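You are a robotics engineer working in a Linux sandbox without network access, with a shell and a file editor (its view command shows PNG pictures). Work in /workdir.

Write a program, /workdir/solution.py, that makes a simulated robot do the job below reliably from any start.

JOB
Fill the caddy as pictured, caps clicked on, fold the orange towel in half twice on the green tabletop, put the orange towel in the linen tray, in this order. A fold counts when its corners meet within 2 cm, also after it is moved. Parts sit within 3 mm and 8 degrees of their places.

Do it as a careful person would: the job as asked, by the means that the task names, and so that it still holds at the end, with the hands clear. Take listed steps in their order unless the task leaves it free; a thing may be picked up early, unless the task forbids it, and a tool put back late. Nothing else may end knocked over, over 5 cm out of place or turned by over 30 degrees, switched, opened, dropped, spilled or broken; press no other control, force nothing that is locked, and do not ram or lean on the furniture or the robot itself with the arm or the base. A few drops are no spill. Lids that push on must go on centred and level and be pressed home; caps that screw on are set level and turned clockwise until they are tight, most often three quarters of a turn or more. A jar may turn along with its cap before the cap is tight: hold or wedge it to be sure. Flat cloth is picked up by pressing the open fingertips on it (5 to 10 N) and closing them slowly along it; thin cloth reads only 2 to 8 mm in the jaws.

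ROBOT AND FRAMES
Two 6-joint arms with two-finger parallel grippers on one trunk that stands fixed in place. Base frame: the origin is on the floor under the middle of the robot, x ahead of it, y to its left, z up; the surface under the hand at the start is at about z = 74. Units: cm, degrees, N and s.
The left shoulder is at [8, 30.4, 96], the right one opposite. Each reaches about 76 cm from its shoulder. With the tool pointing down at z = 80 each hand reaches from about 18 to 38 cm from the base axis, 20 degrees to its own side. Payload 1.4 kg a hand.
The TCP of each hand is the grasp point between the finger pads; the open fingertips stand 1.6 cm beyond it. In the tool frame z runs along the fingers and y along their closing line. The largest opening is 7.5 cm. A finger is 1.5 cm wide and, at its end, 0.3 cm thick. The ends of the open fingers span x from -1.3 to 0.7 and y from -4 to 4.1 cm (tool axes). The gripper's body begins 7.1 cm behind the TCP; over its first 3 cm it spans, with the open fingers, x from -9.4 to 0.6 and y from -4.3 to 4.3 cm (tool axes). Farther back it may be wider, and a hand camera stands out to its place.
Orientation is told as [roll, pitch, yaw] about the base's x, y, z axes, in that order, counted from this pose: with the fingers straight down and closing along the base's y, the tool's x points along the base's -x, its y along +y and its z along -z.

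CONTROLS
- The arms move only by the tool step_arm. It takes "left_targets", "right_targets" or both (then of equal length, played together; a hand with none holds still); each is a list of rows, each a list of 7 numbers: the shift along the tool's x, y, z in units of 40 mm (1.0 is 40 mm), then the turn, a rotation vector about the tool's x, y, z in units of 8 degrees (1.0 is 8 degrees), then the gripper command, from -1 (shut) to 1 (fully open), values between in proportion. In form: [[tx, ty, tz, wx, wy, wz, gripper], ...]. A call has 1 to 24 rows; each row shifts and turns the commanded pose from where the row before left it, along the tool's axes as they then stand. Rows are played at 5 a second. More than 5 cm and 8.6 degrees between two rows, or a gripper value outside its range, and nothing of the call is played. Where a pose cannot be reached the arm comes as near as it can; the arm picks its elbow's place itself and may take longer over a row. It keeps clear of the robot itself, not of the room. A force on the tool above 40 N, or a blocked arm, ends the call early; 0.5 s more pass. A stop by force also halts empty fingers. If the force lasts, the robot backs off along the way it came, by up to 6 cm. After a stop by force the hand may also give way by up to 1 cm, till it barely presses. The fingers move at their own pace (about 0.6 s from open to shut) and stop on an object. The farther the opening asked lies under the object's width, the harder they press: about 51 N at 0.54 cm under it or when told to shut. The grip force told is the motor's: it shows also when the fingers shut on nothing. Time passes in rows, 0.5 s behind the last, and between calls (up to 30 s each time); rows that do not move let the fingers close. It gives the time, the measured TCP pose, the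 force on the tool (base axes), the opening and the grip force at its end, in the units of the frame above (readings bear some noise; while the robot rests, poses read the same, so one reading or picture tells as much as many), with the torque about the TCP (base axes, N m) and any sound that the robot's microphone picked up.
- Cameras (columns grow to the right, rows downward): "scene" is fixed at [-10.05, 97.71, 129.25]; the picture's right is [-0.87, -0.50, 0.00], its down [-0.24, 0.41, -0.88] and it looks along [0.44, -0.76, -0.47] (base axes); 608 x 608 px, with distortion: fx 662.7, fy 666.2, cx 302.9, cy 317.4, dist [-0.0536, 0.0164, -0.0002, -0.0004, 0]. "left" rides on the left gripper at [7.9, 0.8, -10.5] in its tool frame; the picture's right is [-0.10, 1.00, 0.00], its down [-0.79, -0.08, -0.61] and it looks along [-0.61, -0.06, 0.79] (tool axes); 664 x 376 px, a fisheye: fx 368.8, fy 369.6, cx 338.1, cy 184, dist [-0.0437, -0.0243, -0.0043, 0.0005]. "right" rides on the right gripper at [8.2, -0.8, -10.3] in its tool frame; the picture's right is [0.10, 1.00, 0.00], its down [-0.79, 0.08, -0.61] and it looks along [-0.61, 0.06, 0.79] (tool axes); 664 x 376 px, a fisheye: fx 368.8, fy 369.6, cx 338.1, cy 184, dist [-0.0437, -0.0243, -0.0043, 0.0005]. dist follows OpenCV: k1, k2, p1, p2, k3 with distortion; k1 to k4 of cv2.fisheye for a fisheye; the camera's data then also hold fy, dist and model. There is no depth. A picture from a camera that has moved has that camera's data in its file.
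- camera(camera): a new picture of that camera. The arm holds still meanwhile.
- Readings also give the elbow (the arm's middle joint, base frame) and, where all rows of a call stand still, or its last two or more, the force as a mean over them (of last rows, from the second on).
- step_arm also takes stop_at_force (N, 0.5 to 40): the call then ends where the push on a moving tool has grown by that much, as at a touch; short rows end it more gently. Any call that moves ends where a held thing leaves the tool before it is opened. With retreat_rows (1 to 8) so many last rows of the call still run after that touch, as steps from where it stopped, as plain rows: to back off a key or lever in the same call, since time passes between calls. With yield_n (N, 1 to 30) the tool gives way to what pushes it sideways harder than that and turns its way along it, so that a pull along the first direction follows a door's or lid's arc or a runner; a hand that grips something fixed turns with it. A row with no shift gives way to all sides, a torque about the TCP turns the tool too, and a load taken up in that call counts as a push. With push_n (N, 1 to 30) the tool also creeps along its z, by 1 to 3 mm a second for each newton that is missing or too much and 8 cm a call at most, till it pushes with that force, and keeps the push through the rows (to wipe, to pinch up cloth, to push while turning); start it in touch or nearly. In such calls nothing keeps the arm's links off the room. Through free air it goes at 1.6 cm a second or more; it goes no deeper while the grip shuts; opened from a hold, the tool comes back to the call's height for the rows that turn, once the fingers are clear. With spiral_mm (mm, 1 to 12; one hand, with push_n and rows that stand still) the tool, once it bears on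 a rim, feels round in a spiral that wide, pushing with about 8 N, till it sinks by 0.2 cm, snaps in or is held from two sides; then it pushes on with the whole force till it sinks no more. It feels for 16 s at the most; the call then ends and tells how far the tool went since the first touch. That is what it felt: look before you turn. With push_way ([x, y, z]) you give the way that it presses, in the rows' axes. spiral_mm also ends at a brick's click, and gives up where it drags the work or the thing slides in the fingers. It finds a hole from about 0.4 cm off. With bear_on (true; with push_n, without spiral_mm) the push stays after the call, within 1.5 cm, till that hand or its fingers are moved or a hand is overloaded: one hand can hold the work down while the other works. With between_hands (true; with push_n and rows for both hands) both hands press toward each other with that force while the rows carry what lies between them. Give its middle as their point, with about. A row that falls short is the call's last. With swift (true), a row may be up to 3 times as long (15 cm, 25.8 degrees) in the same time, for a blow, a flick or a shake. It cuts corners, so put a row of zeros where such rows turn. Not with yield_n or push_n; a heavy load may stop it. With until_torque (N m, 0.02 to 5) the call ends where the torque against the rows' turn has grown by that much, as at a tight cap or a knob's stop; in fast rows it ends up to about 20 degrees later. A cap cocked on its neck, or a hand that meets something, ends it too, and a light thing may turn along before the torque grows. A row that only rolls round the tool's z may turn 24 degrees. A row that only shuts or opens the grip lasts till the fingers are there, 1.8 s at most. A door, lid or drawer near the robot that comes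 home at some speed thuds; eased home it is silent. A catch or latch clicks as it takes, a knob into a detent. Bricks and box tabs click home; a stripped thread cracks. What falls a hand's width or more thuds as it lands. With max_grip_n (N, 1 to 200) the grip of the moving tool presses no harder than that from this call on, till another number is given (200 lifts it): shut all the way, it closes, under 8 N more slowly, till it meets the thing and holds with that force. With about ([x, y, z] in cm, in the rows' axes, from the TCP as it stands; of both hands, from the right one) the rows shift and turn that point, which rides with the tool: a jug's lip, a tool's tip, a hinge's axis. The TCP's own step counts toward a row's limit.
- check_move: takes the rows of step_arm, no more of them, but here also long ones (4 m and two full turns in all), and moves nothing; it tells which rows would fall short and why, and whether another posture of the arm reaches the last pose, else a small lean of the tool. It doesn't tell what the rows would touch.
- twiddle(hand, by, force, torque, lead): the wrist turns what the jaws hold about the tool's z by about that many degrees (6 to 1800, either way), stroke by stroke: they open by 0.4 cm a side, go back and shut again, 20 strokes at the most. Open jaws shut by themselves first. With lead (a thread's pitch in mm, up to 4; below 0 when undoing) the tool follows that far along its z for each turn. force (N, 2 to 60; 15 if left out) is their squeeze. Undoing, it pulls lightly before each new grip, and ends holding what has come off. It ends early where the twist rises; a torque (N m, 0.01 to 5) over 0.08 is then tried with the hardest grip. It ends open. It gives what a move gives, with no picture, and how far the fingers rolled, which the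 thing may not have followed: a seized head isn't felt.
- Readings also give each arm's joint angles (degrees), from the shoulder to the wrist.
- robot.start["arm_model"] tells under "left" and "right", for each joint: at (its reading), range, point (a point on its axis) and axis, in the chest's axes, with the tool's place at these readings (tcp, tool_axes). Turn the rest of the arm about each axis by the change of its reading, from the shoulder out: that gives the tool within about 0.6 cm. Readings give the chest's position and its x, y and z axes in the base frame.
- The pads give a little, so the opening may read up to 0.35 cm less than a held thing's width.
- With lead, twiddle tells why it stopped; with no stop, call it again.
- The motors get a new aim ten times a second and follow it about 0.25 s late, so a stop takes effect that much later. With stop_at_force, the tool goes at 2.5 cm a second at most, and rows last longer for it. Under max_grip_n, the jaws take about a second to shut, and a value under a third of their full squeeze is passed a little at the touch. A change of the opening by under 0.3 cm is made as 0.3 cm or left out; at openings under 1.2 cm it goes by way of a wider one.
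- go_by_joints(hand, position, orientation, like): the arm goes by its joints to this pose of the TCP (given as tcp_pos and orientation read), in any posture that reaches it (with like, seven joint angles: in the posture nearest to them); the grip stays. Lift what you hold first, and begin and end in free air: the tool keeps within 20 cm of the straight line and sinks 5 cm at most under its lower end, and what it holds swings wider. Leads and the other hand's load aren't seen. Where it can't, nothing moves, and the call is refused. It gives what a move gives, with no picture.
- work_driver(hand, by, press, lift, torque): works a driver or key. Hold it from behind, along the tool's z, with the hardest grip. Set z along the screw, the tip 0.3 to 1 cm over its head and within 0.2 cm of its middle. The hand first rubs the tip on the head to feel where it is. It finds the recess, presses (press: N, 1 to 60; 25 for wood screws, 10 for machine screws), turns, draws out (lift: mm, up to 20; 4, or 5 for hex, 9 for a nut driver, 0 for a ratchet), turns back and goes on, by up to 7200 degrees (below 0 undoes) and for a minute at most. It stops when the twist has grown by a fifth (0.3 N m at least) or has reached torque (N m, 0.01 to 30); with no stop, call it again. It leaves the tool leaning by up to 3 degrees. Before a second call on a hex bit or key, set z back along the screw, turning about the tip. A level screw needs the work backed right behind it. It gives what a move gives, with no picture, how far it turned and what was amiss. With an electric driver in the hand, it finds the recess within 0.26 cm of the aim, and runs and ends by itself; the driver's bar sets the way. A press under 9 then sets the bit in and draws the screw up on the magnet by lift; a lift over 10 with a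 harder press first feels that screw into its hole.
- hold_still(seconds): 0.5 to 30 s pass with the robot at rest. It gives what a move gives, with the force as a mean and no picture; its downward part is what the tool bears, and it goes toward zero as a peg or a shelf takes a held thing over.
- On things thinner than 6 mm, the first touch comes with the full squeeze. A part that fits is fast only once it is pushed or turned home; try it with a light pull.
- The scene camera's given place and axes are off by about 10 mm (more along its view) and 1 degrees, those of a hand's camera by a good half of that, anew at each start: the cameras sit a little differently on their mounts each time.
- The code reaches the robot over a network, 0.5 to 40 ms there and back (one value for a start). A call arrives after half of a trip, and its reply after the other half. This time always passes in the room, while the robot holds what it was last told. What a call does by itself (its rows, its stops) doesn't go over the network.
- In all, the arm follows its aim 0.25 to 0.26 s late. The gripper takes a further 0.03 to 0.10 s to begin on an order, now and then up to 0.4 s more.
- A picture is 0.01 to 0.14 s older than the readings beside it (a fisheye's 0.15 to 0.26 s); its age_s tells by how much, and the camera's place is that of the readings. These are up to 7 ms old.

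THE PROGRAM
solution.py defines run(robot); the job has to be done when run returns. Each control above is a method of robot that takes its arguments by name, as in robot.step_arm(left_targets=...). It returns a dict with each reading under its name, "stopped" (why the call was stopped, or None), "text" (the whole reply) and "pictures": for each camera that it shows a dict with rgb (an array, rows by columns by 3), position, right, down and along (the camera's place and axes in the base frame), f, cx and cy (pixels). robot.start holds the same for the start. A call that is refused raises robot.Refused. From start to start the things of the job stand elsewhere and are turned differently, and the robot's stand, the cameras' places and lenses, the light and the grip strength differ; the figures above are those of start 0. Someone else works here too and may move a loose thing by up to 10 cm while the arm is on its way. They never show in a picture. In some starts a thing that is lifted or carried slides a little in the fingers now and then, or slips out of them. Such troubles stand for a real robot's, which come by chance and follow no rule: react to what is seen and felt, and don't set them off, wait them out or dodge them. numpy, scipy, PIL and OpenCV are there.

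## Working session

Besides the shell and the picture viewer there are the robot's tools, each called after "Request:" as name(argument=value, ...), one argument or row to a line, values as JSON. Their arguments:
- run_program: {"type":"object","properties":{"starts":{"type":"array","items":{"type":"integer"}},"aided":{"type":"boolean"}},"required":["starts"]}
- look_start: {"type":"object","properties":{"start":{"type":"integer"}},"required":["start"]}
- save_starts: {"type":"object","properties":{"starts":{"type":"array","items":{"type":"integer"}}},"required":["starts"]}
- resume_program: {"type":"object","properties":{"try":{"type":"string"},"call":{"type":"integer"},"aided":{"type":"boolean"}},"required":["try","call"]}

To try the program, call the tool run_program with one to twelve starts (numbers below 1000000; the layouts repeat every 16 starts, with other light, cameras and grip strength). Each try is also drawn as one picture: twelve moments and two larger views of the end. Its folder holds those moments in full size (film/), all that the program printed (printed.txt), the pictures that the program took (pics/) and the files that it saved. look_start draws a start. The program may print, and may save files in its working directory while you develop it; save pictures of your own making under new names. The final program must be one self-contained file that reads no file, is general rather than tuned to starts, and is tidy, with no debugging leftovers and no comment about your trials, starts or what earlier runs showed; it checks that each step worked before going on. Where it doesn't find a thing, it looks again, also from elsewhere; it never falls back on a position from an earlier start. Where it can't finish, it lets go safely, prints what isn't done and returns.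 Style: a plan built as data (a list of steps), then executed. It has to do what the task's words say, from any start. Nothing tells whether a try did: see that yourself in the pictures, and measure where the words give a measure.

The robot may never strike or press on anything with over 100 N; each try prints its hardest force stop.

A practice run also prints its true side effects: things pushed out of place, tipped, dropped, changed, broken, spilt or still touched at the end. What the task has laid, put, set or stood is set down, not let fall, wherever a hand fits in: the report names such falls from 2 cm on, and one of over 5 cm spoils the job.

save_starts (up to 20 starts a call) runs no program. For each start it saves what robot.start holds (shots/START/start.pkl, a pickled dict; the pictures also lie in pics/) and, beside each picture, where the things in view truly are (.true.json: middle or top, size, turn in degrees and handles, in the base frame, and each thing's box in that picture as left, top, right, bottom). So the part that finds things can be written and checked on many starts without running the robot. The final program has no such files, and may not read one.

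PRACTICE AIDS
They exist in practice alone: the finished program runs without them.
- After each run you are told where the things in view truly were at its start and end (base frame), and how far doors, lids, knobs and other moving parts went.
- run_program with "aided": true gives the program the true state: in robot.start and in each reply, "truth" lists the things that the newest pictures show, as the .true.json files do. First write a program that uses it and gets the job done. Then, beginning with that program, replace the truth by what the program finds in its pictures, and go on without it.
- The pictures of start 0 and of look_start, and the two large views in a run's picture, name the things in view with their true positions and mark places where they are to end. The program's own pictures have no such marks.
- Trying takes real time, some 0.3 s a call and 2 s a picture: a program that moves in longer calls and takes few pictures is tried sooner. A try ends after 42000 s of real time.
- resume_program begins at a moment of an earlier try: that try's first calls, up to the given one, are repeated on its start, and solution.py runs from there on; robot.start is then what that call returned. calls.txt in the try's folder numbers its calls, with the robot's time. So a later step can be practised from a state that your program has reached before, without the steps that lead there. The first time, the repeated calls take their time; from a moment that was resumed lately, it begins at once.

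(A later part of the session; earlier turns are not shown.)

```bash
cd /workdir && time python3 dev/n1.py 2>&1 | cut -c1-200 && cat dev/f1.py && python3 dev/f1.py | tail -40
```

```text
073_start50 143 L w 0.42 | ell 15.1 14.9 tip 5.3 3.6 free 25.4 25.0 | ell 15.4 14.9 tip 3.6 1.8 free 27.1 26.2 || aim 3.7 e  0.4 flap 4.0 lowmove -0.0
073_start50 143 R w 0.42 | ell 16.1 16.0 tip 5.9 3.5 free 26.7 26.5 | ell 15.1 15.1 tip 3.8 1.8 free 26.4 26.3 || aim 3.9 e -0.8 flap 3.1 lowmove -0.1
074_start50   6 L w 0.42 | ell 15.2 14.9 tip 5.3 3.6 free 25.4 25.0 | ell 15.3 14.9 tip 3.7 1.8 free 26.9 26.1 || aim 3.8 e  0.4 flap 4.2 lowmove 0.1
074_start50   6 R w 0.42 | ell 16.1 16.0 tip 5.9 3.4 free 26.6 26.5 | ell 15.2 15.1 tip 3.8 1.8 free 26.5 26.3 || aim 3.9 e -1.0 flap 2.9 lowmove -0.1
078_start50   6 L w 0.42 | ell 15.1 14.9 tip 5.1 3.8 free 25.6 25.1 | ell 14.9 14.6 tip 3.7 1.8 free 26.1 25.5 || aim 3.7 e  0.2 flap 3.9 lowmove 0.0
078_start50   6 R w 0.42 | ell 15.8 15.7 tip 5.8 3.5 free 26.1 26.0 | ell 15.3 15.1 tip 3.7 1.9 free 27.0 26.5 || aim 3.7 e -0.6 flap 3.0 lowmove 0.0
081_start64 155 L w 0.40 | ell 15.0 14.9 tip 9.0 7.2 free 23.7 23.5 | ell 15.1 14.9 tip 5.7 3.5 free 24.9 24.4 || aim 3.6 e -0.1 flap 3.5 lowmove 0.1
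081_start64 155 R w 0.40 | ell 15.2 15.0 tip 9.3 7.0 free 23.8 23.5 | ell 15.4 15.1 tip 5.4 3.4 free 25.9 25.1 || aim 3.9 e  0.3 flap 4.2 lowmove -0.3
081_start70 149 L w 0.39 | ell 15.2 15.1 tip 9.4 7.1 free 23.7 23.5 | ell 15.1 15.0 tip 5.1 3.6 free 25.5 25.3 || aim 3.8 e  0.1 flap 3.9 lowmove 0.1
081_start70 149 R w 0.42 | ell 15.1 14.9 tip 9.6 7.1 free 23.5 23.2 | ell 15.1 14.9 tip 5.5 3.4 free 25.0 24.6 || aim 3.8 e  0.3 flap 4.1 lowmove 0.0
085_start50   4 L w 0.42 | ell 16.4 16.4 tip 9.1 7.0 free 26.0 26.0 | ell 15.1 14.6 tip 5.1 3.7 free 25.5 24.6 || aim 3.6 e -0.2 flap 3.3 lowmove 0.1
085_start50   4 R w 0.42 | ell 17.0 16.9 tip 11.0 6.8 free 25.5 25.2 | ell 15.4 15.4 tip 5.6 3.6 free 25.6 25.5 || aim 3.9 e -0.7 flap 3.2 lowmove 0.1
086_start65 157 L w 0.41 | ell 16.6 16.4 tip 8.5 7.0 free 26.7 26.4 | ell 15.6 15.1 tip 5.6 3.6 free 25.9 24.9 || aim 3.6 e  0.2 flap 3.8 lowmove -0.0
086_start65 157 R w 0.41 | ell 17.1 17.0 tip 10.2 6.8 free 26.2 26.0 | ell 15.3 15.1 tip 5.6 3.5 free 25.4 25.0 || aim 3.7 e  0.3 flap 4.0 lowmove -0.0
086_start67 160 L w 0.30 | ell 17.1 17.0 tip 10.6 7.0 free 26.1 25.9 | ell 16.5 16.1 tip 5.3 3.6 free 28.0 27.2 || aim 3.4 e -1.3 flap 2.1 lowmove -0.2
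086_start67 160 R w 0.33 | ell 16.9 16.4 tip 9.5 6.9 free 26.5 25.7 | ell 15.7 16.0 tip 5.8 3.5 free 25.9 26.6 || aim 3.7 e -1.5 flap 2.2 lowmove 0.0
087_start68 151 L w 0.40 | ell 14.9 14.8 tip 9.3 7.1 free 23.3 23.1 | ell 15.2 14.8 tip 5.1 3.5 free 25.6 24.8 || aim 3.4 e -0.1 flap 3.3 lowmove 0.1
087_start68 151 R w 0.40 | ell 14.9 14.8 tip 9.4 6.8 free 23.1 22.8 | ell 15.0 14.6 tip 5.7 3.5 free 24.7 24.0 || aim 3.8 e  0.4 flap 4.2 lowmove -0.0
087_start74 152 L w 0.40 | ell 15.2 14.9 tip 9.0 7.0 free 24.0 23.5 | ell 15.5 15.0 tip 5.9 3.6 free 25.4 24.5 || aim 3.5 e -3.8 flap -0.4 lowmove 0.0
087_start74 152 R w 0.45 | ell 13.1 12.9 tip 5.8 7.0 free 22.7 22.3 | ell 13.0 13.1 tip 5.7 3.5 free 20.9 21.0 || aim 3.5 e -3.5 flap -0.0 lowmove 0.1
088_start72 127 L w 0.42 | ell 16.4 16.2 tip 8.4 7.1 free 26.6 26.2 | ell 15.5 14.8 tip 5.7 3.6 free 25.7 24.4 || aim 3.8 e -0.0 flap 3.8 lowmove 0.1
088_start72 127 R w 0.40 | ell 17.0 16.9 tip 10.3 6.9 free 26.1 25.9 | ell 15.3 15.0 tip 5.7 3.6 free 25.2 24.8 || aim 3.9 e  0.5 flap 4.4 lowmove 0.0
088_start72 218 L w 0.40 | ell 16.7 16.4 tip 10.1 6.9 free 25.7 25.1 | ell 16.6 16.2 tip 6.2 3.6 free 27.2 26.6 || aim 3.4 e -1.3 flap 2.1 lowmove -0.1
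088_start72 218 R w 0.42 | ell 16.8 16.8 tip 10.9 6.7 free 25.2 25.2 | ell 15.2 15.2 tip 6.2 3.6 free 24.7 24.6 || aim 4.0 e -1.9 flap 2.1 lowmove 0.0
088_start72 263 L w 0.42 | ell 15.1 16.4 tip 9.1 6.9 free 23.7 25.9 | ell 15.5 15.1 tip 6.0 3.6 free 25.3 24.6 || aim 3.6 e -1.7 flap 1.9 lowmove 0.2
088_start72 263 R w 0.47 | ell 16.9 16.8 tip 9.7 6.8 free 26.3 26.1 | ell 15.1 15.3 tip 5.7 3.5 free 24.8 25.3 || aim 4.0 e -1.1 flap 2.9 lowmove -0.3
088_start72 321 L w 0.40 | ell 12.7 16.3 tip 9.5 7.1 free 19.8 25.5 | ell 16.1 16.0 tip 6.6 3.5 free 25.9 25.8 || aim 3.5 e -1.0 flap 2.5 lowmove 0.1
088_start72 321 R w 0.40 | ell 17.0 17.1 tip 12.3 6.8 free 24.6 24.7 | ell 17.0 16.9 tip 5.7 3.5 free 28.7 28.5 || aim 3.9 e -1.7 flap 2.1 lowmove -0.1
088_start75 170 L w 0.39 | ell 15.0 14.8 tip 8.7 7.2 free 23.9 23.7 | ell 15.4 15.0 tip 5.9 3.4 free 25.3 24.5 || aim 3.4 e -0.4 flap 2.9 lowmove 0.0
088_start75 170 R w 0.42 | ell 14.9 14.9 tip 9.0 6.9 free 23.5 23.4 | ell 15.1 14.8 tip 5.8 3.4 free 24.8 24.1 || aim 3.7 e  0.4 flap 4.0 lowmove 0.0
089_start73 164 L w 0.42 | ell 15.0 14.9 tip 9.3 7.2 free 23.6 23.4 | ell 15.5 14.9 tip 5.8 3.4 free 25.5 24.4 || aim 3.3 e -0.2 flap 3.2 lowmove 0.0
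089_start73 164 R w 0.42 | ell 15.2 14.9 tip 9.3 6.8 free 23.6 23.1 | ell 15.1 14.9 tip 5.7 3.4 free 24.8 24.4 || aim 3.6 e  0.5 flap 4.1 lowmove 0.0
089_start76 141 L w 0.36 | ell 15.3 15.2 tip 9.5 7.1 free 23.8 23.6 | ell 15.2 14.6 tip 5.1 3.4 free 25.6 24.5 || aim 2.7 e  0.2 flap 2.9 lowmove -0.1
089_start76 141 R w 0.42 | ell 16.9 16.6 tip 10.3 6.8 free 25.8 25.2 | ell 15.1 14.8 tip 5.7 3.6 free 25.0 24.4 || aim 3.6 e  0.4 flap 3.9 lowmove 0.0
089_start78 170 L w 0.25 | ell 16.7 16.4 tip 9.1 7.2 free 26.7 26.1 | ell 15.0 14.5 tip 4.6 3.6 free 25.7 24.7 || aim 2.6 e -6.4 flap -3.8 lowmove 0.0
089_start78 170 R w 0.42 | ell 15.8 15.8 tip 9.3 7.1 free 24.9 24.9 | ell 15.1 14.9 tip 5.6 3.6 free 25.1 24.5 || aim 3.9 e -5.8 flap -1.9 lowmove -0.0
089_start78 201 L w 0.42 | ell 16.4 16.2 tip 9.6 7.1 free 25.6 25.4 | ell 14.9 14.5 tip 4.4 3.5 free 25.7 24.9 || aim 2.6 e  0.1 flap 2.7 lowmove 0.2
089_start78 201 R w 0.42 | ell 16.9 16.5 tip 9.3 7.1 free 26.8 26.1 | ell 15.1 14.7 tip 4.9 3.4 free 25.7 24.9 || aim 3.2 e  0.2 flap 3.4 lowmove 0.0
089_start79 141 L w 0.36 | ell 16.3 16.2 tip 9.0 6.9 free 25.7 25.5 | ell 15.4 14.7 tip 4.9 3.6 free 26.2 24.9 || aim 2.6 e -0.5 flap 2.1 lowmove -0.0
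089_start79 141 R w 0.32 | ell 17.6 17.4 tip 12.9 6.9 free 25.3 24.9 | ell 15.5 15.3 tip 4.7 3.5 free 26.7 26.3 || aim 2.9 e -0.6 flap 2.3 lowmove -0.1
089_start79 199 L w 0.40 | ell 16.7 16.6 tip 8.9 7.2 free 26.8 26.5 | ell 15.0 14.5 tip 4.6 3.5 free 25.8 24.9 || aim 3.0 e -0.2 flap 2.7 lowmove 0.3
089_start79 199 R w 0.36 | ell 16.6 16.6 tip 10.0 6.9 free 25.7 25.6 | ell 15.4 15.1 tip 4.8 3.5 free 26.3 25.8 || aim 3.1 e  1.2 flap 4.3 lowmove -0.0
import glob,re,sys,numpy as np
def parse(l):
    m=re.search(r'((?:-?[\d.]+ ){3}\| (?:-?[\d.]+ ){3}\| (?:-?[\d.]+ ){3}\| (?:-?[\d.]+ ){3})sides.* L (.*) R (.*)',l)
    if not m: return None
    C=np.array([[float(x) for x in p.split()] for p in m.group(1).split('|')])
    return C,np.array(m.group(2).split(),float),np.array(m.group(3).split(),float)
for f in sorted(glob.glob('runs/0[6-9]*/log.txt')+glob.glob('runs/[1-9]*/log.txt')):
    L=open(f).read().splitlines();there=None;pin={}
    for l in L:
        m=re.search(r'pinched (left|right) .*\] (-?\d+) (-?\d+) ([\d.]+)',l)
        if m: pin[m.group(1)]=float(m.group(4))
        if re.search(r'\] there ',l): there=parse(l)
        if re.search(r's\d+ folded',l) and there is not None and parse(l):
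            C,_,_=parse(l);T,HL,HR=there;out=[]
            for H in (HL,HR):
                i=np.argsort(np.linalg.norm(T-H[:3],axis=1));top,bot=sorted(i[:2],key=lambda k:-T[k,2]);out.append((top,bot,H))
            al=C[out[0][1]]-C[out[1][1]];al[2]=0;al/=np.linalg.norm(al);o=np.cross(al,[0,0,1])
            s=f.split('/')[1]
            for (top,bot,H),n in zip(out,('left','right')):
                s+=' | w %.2f/%.2f held(out %.1f al %.1f z %.1f) short %.1f -> out %.1f al %.1f z %.1f flap %.1f'%(pin.get(n,0),H[3],(T[top]-H[:3])@o,(T[top]-H[:3])@al,T[top,2]-H[2],(T[bot]-T[top])@o,(C[top]-C[bot])@o,(C[top]-C[bot])@al,C[top,2]-74,(C[top]-T[top])@o)
            print(s,'idx',out[0][0],out[1][0]);there=None
067_start36 | w 0.00/0.41 held(out -0.3 al 0.6 z 2.1) short 3.5 -> out 0.5 al -0.5 z 0.7 flap 3.9 | w 0.00/0.41 held(out 3.3 al -1.2 z 0.1) short -3.2 -> out -0.2 al -1.1 z 1.6 flap 0.1 idx 3 1
068_start36 | w 0.00/0.41 held(out -0.2 al 0.5 z 2.0) short 3.3 -> out 0.5 al 0.9 z 0.6 flap 3.8 | w 0.00/0.41 held(out 0.2 al -0.7 z 0.0) short 3.1 -> out 0.7 al 0.8 z 1.8 flap 4.0 idx 3 2
069_start36 | w 0.00/0.41 held(out -0.2 al 0.6 z 2.1) short 2.9 -> out 0.8 al 0.7 z 0.6 flap 3.7 | w 0.00/0.41 held(out 0.1 al -0.6 z 0.0) short 2.9 -> out 1.0 al 0.8 z 1.9 flap 4.1 idx 3 2
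073_start50 | w 0.42/0.42 held(out 0.3 al 0.9 z 0.0) short 3.6 -> out 0.4 al -0.3 z 1.7 flap 4.0 | w 0.46/0.42 held(out -0.7 al -0.9 z 0.5) short 3.8 -> out -0.8 al -0.2 z 1.3 flap 2.9 idx 3 2
074_start50 | w 0.42/0.42 held(out 0.4 al 1.0 z -0.1) short 3.6 -> out 0.4 al -0.6 z 1.8 flap 4.2 | w 0.00/0.42 held(out -0.7 al -1.0 z 0.5) short 3.8 -> out -1.0 al -0.4 z 1.2 flap 2.6 idx 3 2
078_start50 | w 0.42/0.42 held(out 0.4 al 1.0 z 0.0) short 3.6 -> out 0.2 al 0.4 z 1.5 flap 3.8 | w 0.00/0.42 held(out -0.8 al -1.0 z 0.5) short 3.7 -> out -0.6 al 0.4 z 1.3 flap 3.0 idx 3 2
081_start64 | w 0.42/0.40 held(out 1.7 al 2.0 z 0.0) short 3.9 -> out -0.1 al 0.5 z 1.3 flap 3.9 | w 0.40/0.40 held(out 2.1 al -0.8 z -0.5) short 4.2 -> out 0.3 al 0.3 z 1.6 flap 4.2 idx 0 1
081_start70 | w 0.39/0.39 held(out 0.4 al 1.7 z -0.3) short 3.7 -> out 0.1 al 0.7 z 1.4 flap 3.9 | w 0.42/0.42 held(out 0.7 al -0.2 z 0.1) short 3.8 -> out 0.3 al 0.3 z 1.6 flap 4.1 idx 0 1
085_start50 | w 0.42/0.42 held(out 0.3 al 1.0 z 0.0) short 3.9 -> out -0.2 al 1.1 z 1.4 flap 3.8 | w 0.00/0.42 held(out -0.7 al -1.0 z 0.5) short 3.8 -> out -0.7 al 1.0 z 1.2 flap 3.2 idx 3 2
086_start65 | w 0.42/0.41 held(out 0.2 al 0.6 z 0.1) short 4.0 -> out 0.2 al 0.7 z 1.4 flap 4.1 | w 0.41/0.41 held(out -0.9 al -1.3 z -0.2) short 3.7 -> out 0.3 al 0.7 z 1.5 flap 3.9 idx 3 2
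086_start67 | w 0.30/0.30 held(out -0.4 al 1.0 z 0.4) short 4.0 -> out -1.3 al 0.6 z 1.2 flap 2.5 | w 0.37/0.33 held(out 0.3 al 0.0 z 0.5) short 3.9 -> out -1.5 al 1.1 z 1.7 flap 2.4 idx 0 1
087_start68 | w 0.40/0.40 held(out -0.1 al 1.5 z -0.1) short 3.8 -> out -0.1 al 1.6 z 1.7 flap 3.8 | w 0.40/0.40 held(out 0.1 al 0.1 z 1.6) short 4.0 -> out 0.4 al 1.4 z 1.5 flap 4.4 idx 0 1
087_start74 | w 0.42/0.40 held(out 0.7 al -0.1 z 1.0) short 3.7 -> out -3.8 al 0.6 z 4.6 flap -0.1 | w 0.81/0.45 held(out 0.4 al -1.1 z -0.1) short 4.4 -> out -3.5 al 2.0 z 1.5 flap 1.0 idx 3 2
088_start72 | w 0.45/0.42 held(out 0.3 al 0.7 z 0.1) short 4.3 -> out -0.0 al 1.3 z 1.0 flap 4.4 | w 0.42/0.40 held(out -1.2 al -1.8 z -0.1) short 3.9 -> out 0.5 al 1.0 z 1.5 flap 4.4 idx 3 2
088_start72 | w 0.40/0.40 held(out 0.2 al 0.3 z 0.9) short 4.0 -> out -1.3 al 0.9 z 1.9 flap 2.6 | w 0.42/0.42 held(out -1.1 al -1.6 z -0.3) short 4.1 -> out -1.9 al 1.8 z 0.9 flap 2.2 idx 1 0
088_start72 | w 0.42/0.42 held(out 0.3 al 0.6 z -0.1) short 3.9 -> out -1.7 al 1.0 z 2.4 flap 2.4 | w 0.47/0.47 held(out -1.0 al -1.7 z 1.0) short 3.6 -> out -1.1 al 1.5 z 1.0 flap 2.2 idx 1 0
088_start72 | w 0.42/0.40 held(out 0.3 al 0.3 z 0.0) short 4.0 -> out -1.0 al 0.9 z 2.4 flap 3.1 | w 0.42/0.40 held(out -1.2 al -0.9 z 0.4) short 3.9 -> out -1.7 al 1.2 z 0.9 flap 2.1 idx 1 0
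088_start75 | w 0.41/0.39 held(out 1.0 al 1.0 z 0.0) short 4.3 -> out -0.4 al 1.3 z 1.2 flap 3.9 | w 0.42/0.42 held(out 0.7 al -1.2 z 0.2) short 3.7 -> out 0.4 al 1.1 z 1.3 flap 4.1 idx 0 1
089_start73 | w 0.42/0.42 held(out -1.7 al 1.8 z 0.1) short 4.0 -> out -0.2 al 1.0 z 1.3 flap 3.9 | w 0.44/0.42 held(out 0.7 al -0.7 z 0.2) short 3.8 -> out 0.5 al 1.2 z 2.0 flap 4.3 idx 0 1
089_start76 | w 0.37/0.36 held(out -1.0 al 1.4 z 2.0) short 3.5 -> out 0.2 al 0.5 z 0.8 flap 3.5 | w 0.44/0.42 held(out -0.6 al -0.6 z 0.3) short 3.8 -> out 0.4 al 1.6 z 1.4 flap 4.1 idx 0 1
089_start78 | w 0.35/0.25 held(out -0.6 al -0.9 z 2.2) short 3.6 -> out -6.4 al 0.7 z 3.3 flap -2.8 | w 0.42/0.42 held(out -0.5 al -0.9 z 0.0) short 3.9 -> out -5.8 al 1.2 z 1.5 flap -1.9 idx 3 2
089_start78 | w 0.42/0.42 held(out -0.7 al 1.4 z -0.1) short 3.3 -> out 0.1 al 0.7 z 1.8 flap 3.6 | w 0.42/0.42 held(out -0.5 al -0.6 z 1.3) short 3.2 -> out 0.2 al 1.1 z 1.4 flap 3.4 idx 0 1
089_start79 | w 0.40/0.36 held(out 0.5 al 0.1 z 1.1) short 3.6 -> out -0.5 al 1.3 z 1.5 flap 3.1 | w 0.32/0.32 held(out -0.5 al 0.6 z 0.6) short 2.8 -> out -0.6 al 1.2 z 1.0 flap 2.1 idx 3 2
089_start79 | w 0.44/0.40 held(out 0.4 al 1.7 z 0.0) short 3.8 -> out -0.2 al 1.2 z 1.6 flap 3.9 | w 0.36/0.36 held(out -0.6 al -0.1 z 0.0) short 3.0 -> out 1.2 al 1.3 z 1.2 flap 4.2 idx 3 2
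real	0m14.750s
user	0m13.512s
sys	0m0.413s
```

```bash
cd /workdir; cat dev/res.py dev/dbg.py dev/full.py
```

```text
def resumed(robot,runs):
    class F: start=pickle.load(open('/workdir/shots/0/start.pkl','rb'))
    rig=Rig(F);sc=Scene(rig);rig.robot=robot
    name,pic=next(iter((robot.start.get('pictures') or {0:{'position':0}}).items()))
    allsn=[(norm(vec(*s['pic']['position'])-pic['position']),run,i,s) for run,i in runs for s in [pickle.load(open('/workdir/runs/%s/snaps.pkl'%run,'rb'))[i]]]
    d,run,i,snap=min(allsn,key=lambda e:e[0]);note('resumed',run,i,d)
    n=len(snap['mean']);sc.mean[:n]=snap['mean'];sc.cov[:n,:n]=snap['cov']
    for a in rig.arms: vars(a).update(copy.deepcopy(snap['arms'][a.name]))
    for n,(h,o,pl,se) in snap['things'].items():
        t=sc.things[n];t.holder=None if h is None else sc.things.get(h) or getattr(rig,h);t.offset=o;t.placed=pl;t.seated=se
    if 'bare' in snap: sc.bare=np.unpackbits(snap['bare'])[:sc.bare.size].reshape(sc.bare.shape)>0
    return rig,sc,snap
import time,pickle
np.set_printoptions(suppress=True,linewidth=250,precision=2)
NAMES={'caddy':'shower caddy','blue bottle':'shampoo bottle','green bottle':'shower gel bottle','pink bottle':'conditioner bottle','mug':'tooth mug','blue cap':'blue bottle cap','green cap':'green bottle cap','pink cap':'pink bottle cap','soap':'guest soap','brush':'small nail brush','coin holder':'token holder','coin':'shower coin'}
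TRUTH={};SNAPS=[];KEYS=set()
_print=print;LOG=open('log.txt','w')
def note(*a): _print('  [%d]'%(len(SNAPS)-1),*a,file=LOG,flush=True)
def print(*a): note('##',*a);_print(' '.join(map(str,a))[:150])
def snapshot(sc):
    return dict(bare=np.packbits(sc.bare),mean=sc.mean.copy(),cov=sc.cov.copy(),arms={a.name:{k:copy.deepcopy(v) for k,v in vars(a).items() if k not in('errors','index','kin')} for a in sc.rig.arms},
        things={n:(t.holder.name if t.holder else None,t.offset,t.placed,t.seated) for n,t in sc.things.items()})
_look=Scene.look
def _look2(self,arm):
    rb=self.rig.robot;snap=snapshot(self);snap['arm']=arm.name
    class P:
        def camera(s,camera):
            p=rb.camera(camera=camera);snap['truth']=p.get('truth',[]);snap['pic']={k:v for k,v in p['pictures'][camera].items() if k!='rgb'};return p
    self.rig.robot=P()
    try: v=_look(self,arm)
    finally: self.rig.robot=rb
    for t in snap['truth']: TRUTH[t['name']]=t
    v.number=len(SNAPS);SNAPS.append(snap);cv2.imwrite('r%03d.png'%v.number,v.rgb[...,::-1].astype(np.uint8));return v
Scene.look=_look2
_update=Scene.update
def _update2(self,view,wanted=None):
    seen=_update(self,view,wanted)
    im=np.ascontiguousarray(view.rgb[...,::-1].astype(np.uint8))
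    for t in self.things.values():
        if t.found:
            for x in outline(view,t.shape,t.pose(),self.around(view,t))[1]: cv2.circle(im,tuple(np.rint(x*16).astype(int)),10,(0,0,255) if t in seen else (255,255,0),-1,cv2.LINE_AA,4)
    cv2.imwrite('o%03d.jpg'%view.number,im[::-1,::-1])
    return seen
Scene.update=_update2
_take=Rig.take
def _take2(self,reply):
    new=[k for k in reply if not k.startswith(('left','right','chest')) and k not in('stopped','text','t','pictures','truth','stops so far')]
    if new: note('REPLY t',reply.get('t'),{k:reply[k] for k in new})
    _take(self,reply)
Rig.take=_take2
def tru(n): return np.array(TRUTH[NAMES[n]]['centre']) if NAMES[n] in TRUTH else np.zeros(3)
def dump(): pickle.dump(SNAPS,open('snaps.pkl','wb'))
def gap():
    C=truec()[:,:2];return round(float(cdist(C,C).max()),1)
_tell=tell
def tell(label=''): _tell(label+(' MAX %s'%gap() if 'orange towel' in TRUTH and gap()<12 else ''))
_finit=Folder.__init__
def _finit2(self,*a): _finit(self,*a);adopt(self,TDBG.get('snap'))
Folder.__init__=_finit2
def go_on(robot,runs=(),first=None,last=None,tries=None):
    global Scene
    rig,sc,snap=begin(robot,runs);TDBG['snap']=snap;S=Scene;Scene=lambda r:sc;steps=plan(rig);Scene=S;n=[s.name for s in steps]
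    steps=steps[n.index(first) if first else 0:n.index(last)+1 if last else None];n=[s.name for s in steps]
    steps=[s._replace(needs=s.needs if s.needs in n else None,tries=tries or s.tries) for s in steps]
    try: print('left:',execute(steps))
    finally: dump()
```

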